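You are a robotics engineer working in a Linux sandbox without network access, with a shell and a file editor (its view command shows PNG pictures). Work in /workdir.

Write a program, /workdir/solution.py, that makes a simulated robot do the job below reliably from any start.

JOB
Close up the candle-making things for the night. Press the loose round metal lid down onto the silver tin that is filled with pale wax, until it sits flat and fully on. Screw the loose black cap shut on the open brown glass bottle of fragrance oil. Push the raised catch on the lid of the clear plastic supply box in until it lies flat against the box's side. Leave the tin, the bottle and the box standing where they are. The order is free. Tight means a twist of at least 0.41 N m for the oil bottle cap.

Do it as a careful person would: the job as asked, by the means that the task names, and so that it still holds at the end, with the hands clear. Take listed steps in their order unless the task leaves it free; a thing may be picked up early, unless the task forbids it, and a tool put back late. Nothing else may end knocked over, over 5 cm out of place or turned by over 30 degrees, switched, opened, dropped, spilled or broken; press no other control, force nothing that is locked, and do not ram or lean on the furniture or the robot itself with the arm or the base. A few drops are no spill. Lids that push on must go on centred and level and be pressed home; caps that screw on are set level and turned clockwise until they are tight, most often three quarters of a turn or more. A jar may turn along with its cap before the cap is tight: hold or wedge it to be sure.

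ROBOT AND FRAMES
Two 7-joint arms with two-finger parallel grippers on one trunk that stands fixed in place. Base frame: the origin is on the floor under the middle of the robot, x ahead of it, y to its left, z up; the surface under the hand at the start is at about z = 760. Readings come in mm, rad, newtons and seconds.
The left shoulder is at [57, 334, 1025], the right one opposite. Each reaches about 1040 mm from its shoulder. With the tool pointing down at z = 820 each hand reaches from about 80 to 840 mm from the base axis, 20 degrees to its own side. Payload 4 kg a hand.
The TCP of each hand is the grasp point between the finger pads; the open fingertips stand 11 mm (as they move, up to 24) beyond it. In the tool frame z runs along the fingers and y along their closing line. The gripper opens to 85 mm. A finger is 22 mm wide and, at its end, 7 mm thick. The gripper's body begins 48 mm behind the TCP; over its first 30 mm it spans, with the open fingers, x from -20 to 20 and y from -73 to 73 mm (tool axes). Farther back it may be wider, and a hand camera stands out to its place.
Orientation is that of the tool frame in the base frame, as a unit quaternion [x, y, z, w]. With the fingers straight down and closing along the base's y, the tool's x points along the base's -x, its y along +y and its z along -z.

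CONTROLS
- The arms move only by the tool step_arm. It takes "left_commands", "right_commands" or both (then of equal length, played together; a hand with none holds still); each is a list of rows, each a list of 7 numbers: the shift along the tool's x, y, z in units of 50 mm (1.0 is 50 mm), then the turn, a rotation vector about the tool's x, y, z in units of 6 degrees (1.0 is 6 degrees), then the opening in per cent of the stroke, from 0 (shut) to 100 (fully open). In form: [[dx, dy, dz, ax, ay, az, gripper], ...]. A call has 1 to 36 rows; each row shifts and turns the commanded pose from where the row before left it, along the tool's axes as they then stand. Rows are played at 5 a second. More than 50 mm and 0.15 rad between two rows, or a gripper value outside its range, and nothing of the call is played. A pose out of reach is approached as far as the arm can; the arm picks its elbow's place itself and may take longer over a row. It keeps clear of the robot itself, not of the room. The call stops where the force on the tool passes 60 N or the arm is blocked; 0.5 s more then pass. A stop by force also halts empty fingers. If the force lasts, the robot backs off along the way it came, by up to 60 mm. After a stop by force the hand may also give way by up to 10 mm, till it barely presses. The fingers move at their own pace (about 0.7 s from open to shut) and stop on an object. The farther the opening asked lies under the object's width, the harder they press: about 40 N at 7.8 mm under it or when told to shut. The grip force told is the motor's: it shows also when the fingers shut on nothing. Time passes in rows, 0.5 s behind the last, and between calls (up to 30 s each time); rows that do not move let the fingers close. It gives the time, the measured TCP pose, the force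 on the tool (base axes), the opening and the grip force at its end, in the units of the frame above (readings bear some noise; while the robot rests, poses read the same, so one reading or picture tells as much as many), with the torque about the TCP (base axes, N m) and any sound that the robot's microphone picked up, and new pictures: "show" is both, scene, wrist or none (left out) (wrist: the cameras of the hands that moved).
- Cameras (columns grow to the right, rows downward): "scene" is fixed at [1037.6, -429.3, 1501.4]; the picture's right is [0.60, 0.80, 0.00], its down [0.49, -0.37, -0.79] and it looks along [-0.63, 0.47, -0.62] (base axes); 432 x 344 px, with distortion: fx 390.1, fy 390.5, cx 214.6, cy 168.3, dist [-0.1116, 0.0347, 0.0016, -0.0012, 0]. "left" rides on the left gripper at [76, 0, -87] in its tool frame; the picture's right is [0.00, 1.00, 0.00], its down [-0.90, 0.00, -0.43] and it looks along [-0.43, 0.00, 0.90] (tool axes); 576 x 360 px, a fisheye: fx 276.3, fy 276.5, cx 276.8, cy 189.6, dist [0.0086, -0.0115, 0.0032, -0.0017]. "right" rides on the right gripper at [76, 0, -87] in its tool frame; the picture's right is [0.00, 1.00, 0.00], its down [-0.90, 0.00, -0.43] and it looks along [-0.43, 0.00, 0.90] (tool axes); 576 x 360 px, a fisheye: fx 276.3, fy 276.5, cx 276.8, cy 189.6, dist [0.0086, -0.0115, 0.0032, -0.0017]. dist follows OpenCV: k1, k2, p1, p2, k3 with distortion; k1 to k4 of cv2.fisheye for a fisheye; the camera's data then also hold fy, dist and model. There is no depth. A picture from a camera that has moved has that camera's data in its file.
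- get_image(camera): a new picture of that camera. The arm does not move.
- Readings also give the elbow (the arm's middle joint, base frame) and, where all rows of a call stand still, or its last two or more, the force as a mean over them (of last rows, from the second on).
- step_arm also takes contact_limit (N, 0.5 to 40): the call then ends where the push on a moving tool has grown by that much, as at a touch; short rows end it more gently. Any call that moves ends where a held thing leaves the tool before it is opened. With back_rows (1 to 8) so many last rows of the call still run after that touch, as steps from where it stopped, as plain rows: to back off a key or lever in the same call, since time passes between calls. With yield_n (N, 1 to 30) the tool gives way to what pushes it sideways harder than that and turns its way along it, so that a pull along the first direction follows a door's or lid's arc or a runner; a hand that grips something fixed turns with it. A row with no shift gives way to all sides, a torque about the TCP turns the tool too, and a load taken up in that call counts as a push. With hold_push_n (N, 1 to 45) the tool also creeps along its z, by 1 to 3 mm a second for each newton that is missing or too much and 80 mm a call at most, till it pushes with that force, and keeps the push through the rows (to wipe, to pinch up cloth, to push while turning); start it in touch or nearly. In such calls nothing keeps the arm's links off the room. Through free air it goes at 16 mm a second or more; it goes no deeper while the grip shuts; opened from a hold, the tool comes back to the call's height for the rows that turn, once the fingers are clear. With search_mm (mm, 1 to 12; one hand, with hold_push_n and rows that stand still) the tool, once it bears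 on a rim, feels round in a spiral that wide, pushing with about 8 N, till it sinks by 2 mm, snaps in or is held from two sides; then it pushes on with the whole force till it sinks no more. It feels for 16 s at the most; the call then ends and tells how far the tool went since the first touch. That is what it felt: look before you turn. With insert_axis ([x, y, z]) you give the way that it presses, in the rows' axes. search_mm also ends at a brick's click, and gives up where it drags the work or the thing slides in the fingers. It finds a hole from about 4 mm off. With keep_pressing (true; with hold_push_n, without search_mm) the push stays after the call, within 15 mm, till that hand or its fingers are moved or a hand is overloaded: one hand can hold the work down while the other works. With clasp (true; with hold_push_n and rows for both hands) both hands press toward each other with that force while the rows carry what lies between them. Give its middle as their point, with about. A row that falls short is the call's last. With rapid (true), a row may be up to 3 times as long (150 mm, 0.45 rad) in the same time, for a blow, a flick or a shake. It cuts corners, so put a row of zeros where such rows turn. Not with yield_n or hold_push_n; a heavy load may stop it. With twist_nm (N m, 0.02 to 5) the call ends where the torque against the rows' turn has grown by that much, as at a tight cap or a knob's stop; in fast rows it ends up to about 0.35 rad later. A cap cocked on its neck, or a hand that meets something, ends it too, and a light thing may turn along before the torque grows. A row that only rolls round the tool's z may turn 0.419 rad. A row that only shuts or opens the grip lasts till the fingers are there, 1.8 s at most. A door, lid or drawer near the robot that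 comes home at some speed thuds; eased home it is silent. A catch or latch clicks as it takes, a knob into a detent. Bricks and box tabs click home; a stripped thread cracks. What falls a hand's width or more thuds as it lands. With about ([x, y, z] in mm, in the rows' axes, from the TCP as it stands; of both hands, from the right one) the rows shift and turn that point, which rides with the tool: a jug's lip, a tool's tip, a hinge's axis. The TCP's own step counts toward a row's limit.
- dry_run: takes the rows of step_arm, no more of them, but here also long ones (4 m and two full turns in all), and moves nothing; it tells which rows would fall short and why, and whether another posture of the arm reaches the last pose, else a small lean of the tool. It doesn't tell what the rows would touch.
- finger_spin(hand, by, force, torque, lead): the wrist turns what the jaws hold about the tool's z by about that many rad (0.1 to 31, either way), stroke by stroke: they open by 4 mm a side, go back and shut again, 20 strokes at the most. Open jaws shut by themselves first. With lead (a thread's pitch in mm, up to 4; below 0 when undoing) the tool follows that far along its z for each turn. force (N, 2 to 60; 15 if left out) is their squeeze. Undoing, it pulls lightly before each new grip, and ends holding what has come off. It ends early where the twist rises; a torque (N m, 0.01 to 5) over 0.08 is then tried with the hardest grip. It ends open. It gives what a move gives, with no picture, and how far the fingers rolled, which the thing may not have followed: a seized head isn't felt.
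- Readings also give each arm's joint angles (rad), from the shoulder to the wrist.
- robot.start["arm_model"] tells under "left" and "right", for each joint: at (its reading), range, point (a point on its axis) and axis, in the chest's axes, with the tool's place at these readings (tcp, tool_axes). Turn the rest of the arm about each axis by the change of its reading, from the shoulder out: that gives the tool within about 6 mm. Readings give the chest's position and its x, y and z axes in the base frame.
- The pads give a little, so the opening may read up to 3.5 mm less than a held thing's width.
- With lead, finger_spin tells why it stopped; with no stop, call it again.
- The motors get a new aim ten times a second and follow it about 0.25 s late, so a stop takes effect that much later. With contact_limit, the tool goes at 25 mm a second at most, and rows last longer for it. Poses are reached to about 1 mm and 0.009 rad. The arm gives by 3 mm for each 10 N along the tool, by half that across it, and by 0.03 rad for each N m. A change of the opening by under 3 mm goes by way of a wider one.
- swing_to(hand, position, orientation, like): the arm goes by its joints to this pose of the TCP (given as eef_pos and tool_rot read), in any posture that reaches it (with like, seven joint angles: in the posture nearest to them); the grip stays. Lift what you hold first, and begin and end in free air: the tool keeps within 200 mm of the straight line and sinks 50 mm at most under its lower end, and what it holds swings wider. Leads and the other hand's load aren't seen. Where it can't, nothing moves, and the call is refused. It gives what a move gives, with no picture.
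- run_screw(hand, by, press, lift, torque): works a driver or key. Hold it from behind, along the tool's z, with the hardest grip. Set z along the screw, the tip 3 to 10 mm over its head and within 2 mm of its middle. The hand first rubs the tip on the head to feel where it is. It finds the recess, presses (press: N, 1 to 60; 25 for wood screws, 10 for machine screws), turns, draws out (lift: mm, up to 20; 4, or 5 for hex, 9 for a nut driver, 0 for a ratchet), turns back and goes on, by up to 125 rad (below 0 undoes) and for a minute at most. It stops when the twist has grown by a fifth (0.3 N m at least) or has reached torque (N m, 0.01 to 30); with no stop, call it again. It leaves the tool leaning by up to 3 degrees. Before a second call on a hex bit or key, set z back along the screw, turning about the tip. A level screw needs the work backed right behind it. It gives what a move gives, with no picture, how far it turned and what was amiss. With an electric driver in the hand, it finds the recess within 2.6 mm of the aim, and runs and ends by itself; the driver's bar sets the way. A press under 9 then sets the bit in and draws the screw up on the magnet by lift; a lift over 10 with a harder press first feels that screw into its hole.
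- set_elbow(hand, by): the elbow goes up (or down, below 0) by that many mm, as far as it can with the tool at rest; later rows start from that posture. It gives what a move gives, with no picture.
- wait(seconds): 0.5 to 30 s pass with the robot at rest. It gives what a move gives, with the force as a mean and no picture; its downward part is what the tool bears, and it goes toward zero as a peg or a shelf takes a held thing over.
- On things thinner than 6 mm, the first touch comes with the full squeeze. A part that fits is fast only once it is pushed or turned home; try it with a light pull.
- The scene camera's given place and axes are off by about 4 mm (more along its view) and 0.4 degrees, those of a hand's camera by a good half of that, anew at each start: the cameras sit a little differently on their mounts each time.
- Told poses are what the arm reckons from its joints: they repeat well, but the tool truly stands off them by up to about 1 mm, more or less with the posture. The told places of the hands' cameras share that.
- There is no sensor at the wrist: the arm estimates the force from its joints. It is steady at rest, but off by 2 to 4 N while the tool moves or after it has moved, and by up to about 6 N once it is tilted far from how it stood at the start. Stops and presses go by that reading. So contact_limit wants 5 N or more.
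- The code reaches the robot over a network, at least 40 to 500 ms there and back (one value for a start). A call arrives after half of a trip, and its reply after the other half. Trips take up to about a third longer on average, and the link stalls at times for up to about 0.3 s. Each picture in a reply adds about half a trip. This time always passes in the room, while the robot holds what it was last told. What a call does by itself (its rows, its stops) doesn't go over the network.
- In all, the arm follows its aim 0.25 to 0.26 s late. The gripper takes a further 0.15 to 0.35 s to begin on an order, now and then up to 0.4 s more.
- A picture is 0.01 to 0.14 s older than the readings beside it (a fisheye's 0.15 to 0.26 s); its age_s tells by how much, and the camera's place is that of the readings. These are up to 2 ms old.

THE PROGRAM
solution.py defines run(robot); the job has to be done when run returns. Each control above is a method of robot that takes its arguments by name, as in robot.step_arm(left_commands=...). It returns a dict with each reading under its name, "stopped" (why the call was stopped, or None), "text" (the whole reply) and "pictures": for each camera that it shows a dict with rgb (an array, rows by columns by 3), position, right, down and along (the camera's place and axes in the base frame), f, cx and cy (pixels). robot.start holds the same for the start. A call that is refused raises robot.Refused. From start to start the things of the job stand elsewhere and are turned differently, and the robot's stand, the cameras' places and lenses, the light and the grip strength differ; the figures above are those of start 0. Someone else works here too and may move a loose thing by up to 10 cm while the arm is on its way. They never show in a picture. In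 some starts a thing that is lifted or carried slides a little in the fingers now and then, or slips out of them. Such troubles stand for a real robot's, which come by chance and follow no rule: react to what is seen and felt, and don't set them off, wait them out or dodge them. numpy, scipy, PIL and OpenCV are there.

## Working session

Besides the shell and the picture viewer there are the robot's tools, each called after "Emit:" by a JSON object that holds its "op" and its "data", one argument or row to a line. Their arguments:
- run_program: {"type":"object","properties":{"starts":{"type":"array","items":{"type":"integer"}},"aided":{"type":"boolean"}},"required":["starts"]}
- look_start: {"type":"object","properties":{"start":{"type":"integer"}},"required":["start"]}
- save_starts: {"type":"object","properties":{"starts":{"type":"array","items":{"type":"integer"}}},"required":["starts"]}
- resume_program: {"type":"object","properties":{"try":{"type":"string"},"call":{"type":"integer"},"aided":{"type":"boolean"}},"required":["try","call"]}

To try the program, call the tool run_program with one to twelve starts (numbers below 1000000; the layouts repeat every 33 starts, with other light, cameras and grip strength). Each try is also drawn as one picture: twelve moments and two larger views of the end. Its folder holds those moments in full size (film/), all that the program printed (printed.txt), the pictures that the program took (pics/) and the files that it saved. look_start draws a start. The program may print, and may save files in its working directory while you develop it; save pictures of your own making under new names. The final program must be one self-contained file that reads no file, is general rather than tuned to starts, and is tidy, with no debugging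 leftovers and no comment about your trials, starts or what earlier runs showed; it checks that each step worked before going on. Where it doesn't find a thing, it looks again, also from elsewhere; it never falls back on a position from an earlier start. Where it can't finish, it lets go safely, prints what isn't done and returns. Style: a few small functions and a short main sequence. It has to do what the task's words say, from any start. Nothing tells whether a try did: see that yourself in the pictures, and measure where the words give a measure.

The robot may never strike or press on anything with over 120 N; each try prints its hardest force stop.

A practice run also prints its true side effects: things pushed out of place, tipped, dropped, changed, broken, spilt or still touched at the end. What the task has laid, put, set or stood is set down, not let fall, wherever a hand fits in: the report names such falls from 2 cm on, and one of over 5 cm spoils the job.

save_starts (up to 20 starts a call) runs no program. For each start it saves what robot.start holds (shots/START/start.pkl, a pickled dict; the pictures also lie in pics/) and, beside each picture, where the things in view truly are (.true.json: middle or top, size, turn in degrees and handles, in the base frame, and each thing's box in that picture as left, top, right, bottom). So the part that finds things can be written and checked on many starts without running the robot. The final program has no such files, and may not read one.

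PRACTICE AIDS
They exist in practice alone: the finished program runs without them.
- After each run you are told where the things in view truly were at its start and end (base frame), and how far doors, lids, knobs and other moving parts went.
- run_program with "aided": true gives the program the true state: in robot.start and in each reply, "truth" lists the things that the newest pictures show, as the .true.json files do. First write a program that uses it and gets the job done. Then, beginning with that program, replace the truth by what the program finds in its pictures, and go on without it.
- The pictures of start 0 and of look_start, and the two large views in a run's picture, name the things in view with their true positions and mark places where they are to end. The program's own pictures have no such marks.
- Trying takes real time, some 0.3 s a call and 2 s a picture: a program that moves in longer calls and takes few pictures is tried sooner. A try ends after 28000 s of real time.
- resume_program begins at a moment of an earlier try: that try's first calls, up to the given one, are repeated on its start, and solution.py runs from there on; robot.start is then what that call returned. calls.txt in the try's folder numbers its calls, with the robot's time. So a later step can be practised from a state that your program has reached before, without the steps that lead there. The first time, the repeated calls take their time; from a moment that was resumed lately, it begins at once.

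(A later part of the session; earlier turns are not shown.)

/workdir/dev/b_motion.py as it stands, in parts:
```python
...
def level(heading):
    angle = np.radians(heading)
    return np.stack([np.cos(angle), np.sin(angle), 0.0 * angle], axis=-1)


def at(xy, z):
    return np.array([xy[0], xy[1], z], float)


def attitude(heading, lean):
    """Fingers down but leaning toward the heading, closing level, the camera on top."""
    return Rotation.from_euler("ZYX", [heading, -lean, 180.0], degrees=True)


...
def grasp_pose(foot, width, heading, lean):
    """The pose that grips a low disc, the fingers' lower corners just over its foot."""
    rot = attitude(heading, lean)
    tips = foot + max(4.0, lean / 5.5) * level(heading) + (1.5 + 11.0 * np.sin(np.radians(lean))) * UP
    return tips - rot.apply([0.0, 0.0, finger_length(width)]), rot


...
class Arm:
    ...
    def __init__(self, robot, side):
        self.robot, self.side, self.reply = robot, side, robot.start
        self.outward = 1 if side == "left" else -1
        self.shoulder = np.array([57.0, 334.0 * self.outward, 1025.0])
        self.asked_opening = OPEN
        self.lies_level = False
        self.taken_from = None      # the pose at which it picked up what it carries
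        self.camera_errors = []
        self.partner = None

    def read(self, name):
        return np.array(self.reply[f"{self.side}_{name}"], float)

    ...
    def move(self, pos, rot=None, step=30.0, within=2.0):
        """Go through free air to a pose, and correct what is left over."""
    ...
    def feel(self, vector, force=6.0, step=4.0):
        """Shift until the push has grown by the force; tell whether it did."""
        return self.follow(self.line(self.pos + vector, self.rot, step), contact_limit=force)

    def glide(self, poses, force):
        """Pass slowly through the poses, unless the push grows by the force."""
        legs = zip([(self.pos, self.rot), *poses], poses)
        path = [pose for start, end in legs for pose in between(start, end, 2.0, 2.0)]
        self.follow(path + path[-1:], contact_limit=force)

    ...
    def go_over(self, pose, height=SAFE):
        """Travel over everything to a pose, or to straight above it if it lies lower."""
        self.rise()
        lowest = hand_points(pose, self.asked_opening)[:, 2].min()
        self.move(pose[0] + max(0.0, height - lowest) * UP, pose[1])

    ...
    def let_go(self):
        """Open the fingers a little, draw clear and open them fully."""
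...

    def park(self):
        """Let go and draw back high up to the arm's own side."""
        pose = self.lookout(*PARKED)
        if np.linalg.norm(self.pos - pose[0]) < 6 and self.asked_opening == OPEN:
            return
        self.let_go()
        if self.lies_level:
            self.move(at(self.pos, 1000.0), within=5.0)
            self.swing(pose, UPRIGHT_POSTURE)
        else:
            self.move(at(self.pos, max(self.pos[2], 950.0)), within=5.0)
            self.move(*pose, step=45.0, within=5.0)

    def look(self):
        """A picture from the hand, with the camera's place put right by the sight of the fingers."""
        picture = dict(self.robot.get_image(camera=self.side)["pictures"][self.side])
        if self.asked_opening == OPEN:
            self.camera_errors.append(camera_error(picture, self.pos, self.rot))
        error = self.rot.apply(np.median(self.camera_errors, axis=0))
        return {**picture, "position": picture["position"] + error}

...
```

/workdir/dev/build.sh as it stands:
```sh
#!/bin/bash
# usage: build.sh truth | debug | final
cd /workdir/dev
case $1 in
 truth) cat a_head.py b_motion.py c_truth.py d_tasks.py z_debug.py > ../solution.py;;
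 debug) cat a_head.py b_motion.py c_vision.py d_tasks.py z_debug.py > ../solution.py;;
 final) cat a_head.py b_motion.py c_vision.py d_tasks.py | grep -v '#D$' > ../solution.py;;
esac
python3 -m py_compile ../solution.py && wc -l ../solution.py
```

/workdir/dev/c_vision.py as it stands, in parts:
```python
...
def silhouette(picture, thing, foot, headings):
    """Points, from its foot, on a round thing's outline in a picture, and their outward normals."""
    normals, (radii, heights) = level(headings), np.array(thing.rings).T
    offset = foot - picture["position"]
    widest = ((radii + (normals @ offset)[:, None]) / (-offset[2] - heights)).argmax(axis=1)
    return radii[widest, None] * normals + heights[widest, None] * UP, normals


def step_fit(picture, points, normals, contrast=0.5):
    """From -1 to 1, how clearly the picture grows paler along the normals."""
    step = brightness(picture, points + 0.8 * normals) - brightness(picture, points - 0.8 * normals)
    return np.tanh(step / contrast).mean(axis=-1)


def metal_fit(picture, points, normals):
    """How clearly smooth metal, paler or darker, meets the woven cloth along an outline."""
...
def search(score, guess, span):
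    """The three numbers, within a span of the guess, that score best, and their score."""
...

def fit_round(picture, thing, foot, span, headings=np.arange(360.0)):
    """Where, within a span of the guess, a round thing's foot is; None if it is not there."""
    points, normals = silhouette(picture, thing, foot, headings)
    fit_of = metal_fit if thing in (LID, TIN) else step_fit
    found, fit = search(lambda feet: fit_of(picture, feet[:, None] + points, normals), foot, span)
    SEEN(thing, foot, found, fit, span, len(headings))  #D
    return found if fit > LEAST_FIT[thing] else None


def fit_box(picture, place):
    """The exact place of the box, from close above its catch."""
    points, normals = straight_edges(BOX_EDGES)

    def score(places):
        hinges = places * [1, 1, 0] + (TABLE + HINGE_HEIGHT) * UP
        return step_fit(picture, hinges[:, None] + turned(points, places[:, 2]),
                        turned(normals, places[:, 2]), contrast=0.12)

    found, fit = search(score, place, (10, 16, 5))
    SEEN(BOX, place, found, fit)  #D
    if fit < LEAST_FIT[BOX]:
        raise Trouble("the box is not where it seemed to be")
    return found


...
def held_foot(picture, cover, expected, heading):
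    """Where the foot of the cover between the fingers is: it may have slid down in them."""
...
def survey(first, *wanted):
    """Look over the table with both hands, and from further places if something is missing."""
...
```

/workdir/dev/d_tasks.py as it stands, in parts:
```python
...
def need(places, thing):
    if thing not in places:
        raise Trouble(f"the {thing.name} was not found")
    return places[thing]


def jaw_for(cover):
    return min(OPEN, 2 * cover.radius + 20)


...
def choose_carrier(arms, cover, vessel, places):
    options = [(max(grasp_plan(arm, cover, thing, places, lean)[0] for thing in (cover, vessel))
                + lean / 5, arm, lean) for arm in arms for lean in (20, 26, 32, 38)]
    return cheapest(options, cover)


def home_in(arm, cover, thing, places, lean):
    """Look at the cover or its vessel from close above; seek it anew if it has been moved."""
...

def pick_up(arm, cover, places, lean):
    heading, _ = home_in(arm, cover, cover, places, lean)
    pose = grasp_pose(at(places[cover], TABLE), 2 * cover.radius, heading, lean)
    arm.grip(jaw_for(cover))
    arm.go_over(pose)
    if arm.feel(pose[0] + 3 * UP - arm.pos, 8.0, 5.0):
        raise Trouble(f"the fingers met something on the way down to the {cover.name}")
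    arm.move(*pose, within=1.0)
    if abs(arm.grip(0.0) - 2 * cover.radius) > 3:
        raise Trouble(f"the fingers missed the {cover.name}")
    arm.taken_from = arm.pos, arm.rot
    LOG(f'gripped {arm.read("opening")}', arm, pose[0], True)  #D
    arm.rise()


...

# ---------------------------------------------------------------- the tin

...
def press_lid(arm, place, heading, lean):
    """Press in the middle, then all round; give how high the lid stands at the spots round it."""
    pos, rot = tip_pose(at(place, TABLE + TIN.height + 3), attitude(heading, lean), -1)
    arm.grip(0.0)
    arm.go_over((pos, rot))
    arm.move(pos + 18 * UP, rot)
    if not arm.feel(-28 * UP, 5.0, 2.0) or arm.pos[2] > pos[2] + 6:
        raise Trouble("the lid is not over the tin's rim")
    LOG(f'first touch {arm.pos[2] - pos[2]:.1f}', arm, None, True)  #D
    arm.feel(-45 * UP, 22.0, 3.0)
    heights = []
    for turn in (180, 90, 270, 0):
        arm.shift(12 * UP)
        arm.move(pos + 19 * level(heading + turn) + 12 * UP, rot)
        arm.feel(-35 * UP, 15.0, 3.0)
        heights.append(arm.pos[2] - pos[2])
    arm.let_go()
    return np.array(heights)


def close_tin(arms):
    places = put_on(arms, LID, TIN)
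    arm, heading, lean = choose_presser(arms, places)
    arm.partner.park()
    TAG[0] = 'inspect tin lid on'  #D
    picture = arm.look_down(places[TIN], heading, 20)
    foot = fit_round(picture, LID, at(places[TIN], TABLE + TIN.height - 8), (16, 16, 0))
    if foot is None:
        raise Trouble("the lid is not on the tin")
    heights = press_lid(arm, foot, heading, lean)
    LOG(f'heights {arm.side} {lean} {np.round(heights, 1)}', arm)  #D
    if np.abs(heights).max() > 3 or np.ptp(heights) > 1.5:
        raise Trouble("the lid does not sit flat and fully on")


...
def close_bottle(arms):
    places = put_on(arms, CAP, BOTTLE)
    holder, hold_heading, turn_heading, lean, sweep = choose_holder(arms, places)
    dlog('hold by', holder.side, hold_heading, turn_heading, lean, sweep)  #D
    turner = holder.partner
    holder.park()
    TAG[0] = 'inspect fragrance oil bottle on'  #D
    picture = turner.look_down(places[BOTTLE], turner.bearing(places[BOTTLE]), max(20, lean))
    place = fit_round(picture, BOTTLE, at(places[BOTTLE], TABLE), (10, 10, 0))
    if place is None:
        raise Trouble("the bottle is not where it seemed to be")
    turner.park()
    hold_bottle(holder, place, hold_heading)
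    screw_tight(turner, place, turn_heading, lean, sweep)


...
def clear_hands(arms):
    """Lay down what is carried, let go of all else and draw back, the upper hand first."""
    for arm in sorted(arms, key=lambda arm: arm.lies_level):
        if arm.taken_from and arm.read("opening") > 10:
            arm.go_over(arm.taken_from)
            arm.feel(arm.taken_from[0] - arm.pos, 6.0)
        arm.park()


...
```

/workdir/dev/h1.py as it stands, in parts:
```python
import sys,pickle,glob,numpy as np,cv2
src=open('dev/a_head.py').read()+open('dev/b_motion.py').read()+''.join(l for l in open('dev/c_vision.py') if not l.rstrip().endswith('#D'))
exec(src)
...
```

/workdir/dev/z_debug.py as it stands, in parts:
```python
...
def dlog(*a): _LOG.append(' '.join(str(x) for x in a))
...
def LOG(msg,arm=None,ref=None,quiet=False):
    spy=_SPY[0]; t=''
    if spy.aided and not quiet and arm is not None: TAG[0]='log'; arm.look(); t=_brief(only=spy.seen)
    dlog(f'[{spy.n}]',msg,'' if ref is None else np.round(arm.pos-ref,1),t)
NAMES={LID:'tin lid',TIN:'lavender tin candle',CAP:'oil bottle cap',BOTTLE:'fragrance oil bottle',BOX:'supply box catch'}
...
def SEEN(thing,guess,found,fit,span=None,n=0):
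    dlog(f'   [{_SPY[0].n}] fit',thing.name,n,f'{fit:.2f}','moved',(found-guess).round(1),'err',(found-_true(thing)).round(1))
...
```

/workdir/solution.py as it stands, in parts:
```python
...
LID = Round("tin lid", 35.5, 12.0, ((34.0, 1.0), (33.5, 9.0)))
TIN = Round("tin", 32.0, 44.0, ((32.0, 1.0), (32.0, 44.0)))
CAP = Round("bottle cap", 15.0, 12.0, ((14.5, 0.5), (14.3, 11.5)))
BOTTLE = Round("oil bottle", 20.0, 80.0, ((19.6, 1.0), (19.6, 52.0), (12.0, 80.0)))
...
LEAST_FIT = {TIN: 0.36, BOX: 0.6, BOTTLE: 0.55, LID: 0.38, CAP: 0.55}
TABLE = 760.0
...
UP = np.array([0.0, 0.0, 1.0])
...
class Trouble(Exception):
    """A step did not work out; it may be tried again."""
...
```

```bash
cd /workdir; cp -r dev dev_bak2; python3 - <<'E'
import re
p='dev/c_vision.py'; s=open(p).read()
old=s[s.index('def fit_round('):s.index('def fit_box(')]
new='''def fit_round(picture, thing, foot, span, headings=np.arange(360.0)):
    """Where, within a span of the guess, a round thing's foot is; None if it is not there."""
    points, normals = silhouette(picture, thing, foot, headings)

    def score(feet):
        if thing in (CAP, BOTTLE):
            return step_fit(picture, feet[:, None] + points, normals)
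        nearer = feet[:, 2] - foot[2]    # rings of glare inside the outline look like a farther one
        return metal_fit(picture, feet[:, None] + points, normals) + 0.012 * nearer

    found, fit = search(score, foot, span)
    SEEN(thing, foot, found, fit, span, len(headings))  #D
    return found if fit > LEAST_FIT[thing] else None


'''
s=s.replace(old,new); open(p,'w').write(s)

p='dev/b_motion.py'; s=open(p).read()
s=s.replace('''    def park(self):
''','''    def lay_down(self):
        """Put what is carried back where it was picked up."""
        self.go_over(self.taken_from)
        self.feel(self.taken_from[0] - self.pos, 6.0)
        self.let_go()

    def park(self):
''')
s=s.replace('''        self.taken_from = None      # the pose at which it picked up what it carries
''','''        self.taken_from = None      # the pose at which it picked up what it carries
''')
open(p,'w').write(s)

p='dev/d_tasks.py'; s=open(p).read()
old=s[s.index('def pick_up('):s.index('# ---------------------------------------------------------------- the tin')]
new='''def grasp(arm, cover, foot, heading, lean):
    pose = grasp_pose(foot, 2 * cover.radius, heading, lean)
    arm.grip(jaw_for(cover))
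    arm.go_over(pose)
    if arm.feel(pose[0] + 3 * UP - arm.pos, 8.0, 5.0):
        raise Trouble(f"the fingers met something on the way down to the {cover.name}")
    arm.move(*pose, within=1.0)
    if abs(arm.grip(0.0) - 2 * cover.radius) > 3:
        raise Trouble(f"the fingers missed the {cover.name}")
    LOG(f'gripped {arm.read("opening")}', arm, pose[0], True)  #D


def pick_up(arm, cover, places, lean):
    heading, _ = home_in(arm, cover, cover, places, lean)
    grasp(arm, cover, at(places[cover], TABLE), heading, lean)
    arm.taken_from = arm.pos, arm.rot


def check_held(arm, cover):
    if abs(arm.read("opening") - 2 * cover.radius) > 4:
        raise Trouble(f"the {cover.name} has slipped out of the fingers")


class Aim(namedtuple("Aim", "rim grip heading lean")):
    """A vessel's rim, the foot of the held cover in the tool frame, and the hand's attitude."""

    def pose(self, ahead, above, tilt=0.0):
        """The pose that holds the cover's foot so far from the middle of the rim."""
        rot = attitude(self.heading, self.lean + tilt)
        return self.rim + ahead * level(self.heading) + above * UP - rot.apply(self.grip), rot

    def height(self, arm):
        """How far the cover's foot is above the rim."""
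        return (arm.pos + arm.rot.apply(self.grip) - self.rim)[2]


def take_aim(arm, cover, vessel, places, lean, turn):
    """Line the held cover up with its vessel, both seen in one picture."""
    heading, picture = home_in(arm, cover, vessel, places, lean)
    check_held(arm, cover)
    expected = arm.pos - grasp_pose(np.zeros(3), 2 * cover.radius, heading, lean)[0]
    grip = arm.rot.inv().apply(held_foot(picture, cover, expected, heading) - arm.pos)
    return Aim(at(places[vessel], TABLE + vessel.height), grip, heading + turn, lean)


def stands_at(arm, vessel, aim, within):
    """Bring the cover just short of its vessel and look whether that is still at its place."""
    arm.move(*aim.pose(-25, 10), step=15.0)
    TAG[0] = 'near ' + NAMES[vessel]  #D
    foot = at(aim.rim, TABLE)
    seen = fit_round(arm.look(), vessel, foot, (within + 3, within + 3, 0), aim.heading + np.arange(-75, 76))
    return seen is not None and np.linalg.norm(seen - foot) < within


def lower_cap(arm, aim):
    """Bring the cap down level on the bottle's neck; tell whether it sinks over it."""
    arm.move(*aim.pose(0, 8), step=15.0, within=1.0)
    touched = arm.feel(-26 * UP, 6.0, 1.5)
    LOG(f'sunk {-aim.height(arm):.1f} {touched}', arm)  #D
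    return touched and -14 < aim.height(arm) < -3


def take_lid_off(arm, aim):
    """Lift the lid and lay it down; but if the tin comes along, press it on. Tell whether it is off."""
    arm.move(*aim.pose(0, 12), step=5.0)
    if stands_at(arm, TIN, aim, 9.0):
        arm.lay_down()
        return True
    arm.move(*aim.pose(0, 12), step=5.0)
    LOG('tin came along', arm)  #D
    return not arm.feel(-26 * UP, 18.0, 2.0)


def hook_lid(arm, aim, side):
    """Hook the tilted lid's edge over the tin's rim, draw the tin into it and fold the lid down.

    Tell whether it is on. One that sinks only a little has tipped in the fingers, and is laid down.
    """
    arm.move(*aim.pose(-9 * side, 9), step=15.0, within=1.0)
    arm.feel(-18 * UP, 5.0, 1.5)
    check_held(arm, LID)
    rim = aim.height(arm)  #D
    if abs(aim.height(arm)) > 6:
        LOG(f'rim {rim:.1f}', arm)  #D
        arm.lay_down()
        return False
    aim = aim._replace(rim=aim.rim + aim.height(arm) * UP)
    hook = [(-9, 3, 0), (-9, 3, 12), (3, 3, 12), (4, -2, 2)]
    arm.glide([aim.pose(side * ahead, above, side * tilt) for ahead, above, tilt in hook], 15.0)
    arm.feel(-18 * UP, 7.0, 1.5)
    aim = aim._replace(rim=aim.rim + 4 * side * level(aim.heading))
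    LOG(f'hook {side} rim {rim:.1f} sunk {-aim.height(arm):.1f}', arm)  #D
    if aim.height(arm) > -1.5:
        return False
    if aim.height(arm) > -6.5:
        arm.glide([aim.pose(0, aim.height(arm) - 2, -6 * side)], 15.0)
        arm.feel(-10 * UP, 10.0, 1.5)
        LOG(f'   countered, sunk {-aim.height(arm):.1f}', arm)  #D
    return aim.height(arm) < -6.5 or not take_lid_off(arm, aim)


def put_on(arms, cover, vessel, places):
    """Put the loose cover on its vessel; while it does not sink, try again with it turned a little."""
    arm, lean = choose_carrier(arms, cover, vessel, places)
    dlog(cover.name, 'by', arm.side, lean)  #D
    for side, turn in zip((1, -1) * 4, (0, 8, -8, 15, -4, 4, -12, 12)):
        if not arm.taken_from:
            pick_up(arm, cover, places, lean)
        aim = take_aim(arm, cover, vessel, places, lean, turn)
        arm.go_over(aim.pose(-25, 10))
        if not stands_at(arm, vessel, aim, 3.5):
            continue
        if hook_lid(arm, aim, side) if cover == LID else lower_cap(arm, aim):
            check_held(arm, cover)
            arm.let_go()
            del places[cover]
            return
    raise Trouble(f"the {cover.name} would not go on the {vessel.name}")


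'''
s=s.replace(old,new)
s=s.replace('''    places = put_on(arms, LID, TIN)
''','''    places = survey(arms[0], LID)
    need(places, TIN)
    if LID in places:
        put_on(arms, LID, TIN, places)
''').replace('''    places = put_on(arms, CAP, BOTTLE)
''','''    places = survey(arms[0], CAP)
    need(places, BOTTLE)
    if CAP in places:
        put_on(arms, CAP, BOTTLE, places)
''').replace('arm.feel(-45 * UP, 22.0, 3.0)','arm.feel(-45 * UP, 28.0, 3.0)').replace('''            arm.go_over(arm.taken_from)
            arm.feel(arm.taken_from[0] - arm.pos, 6.0)
''','''            arm.lay_down()
''')
open(p,'w').write(s)
E
cat >> dev/z_debug.py <<'E'
import os as _os
E
sed -i 's/^import os as _os$//' dev/z_debug.py
bash dev/build.sh debug
cat >> solution.py <<'E'
close_bottle=close_box=lambda *a: None
E
```

```text
1025 ../solution.py
```

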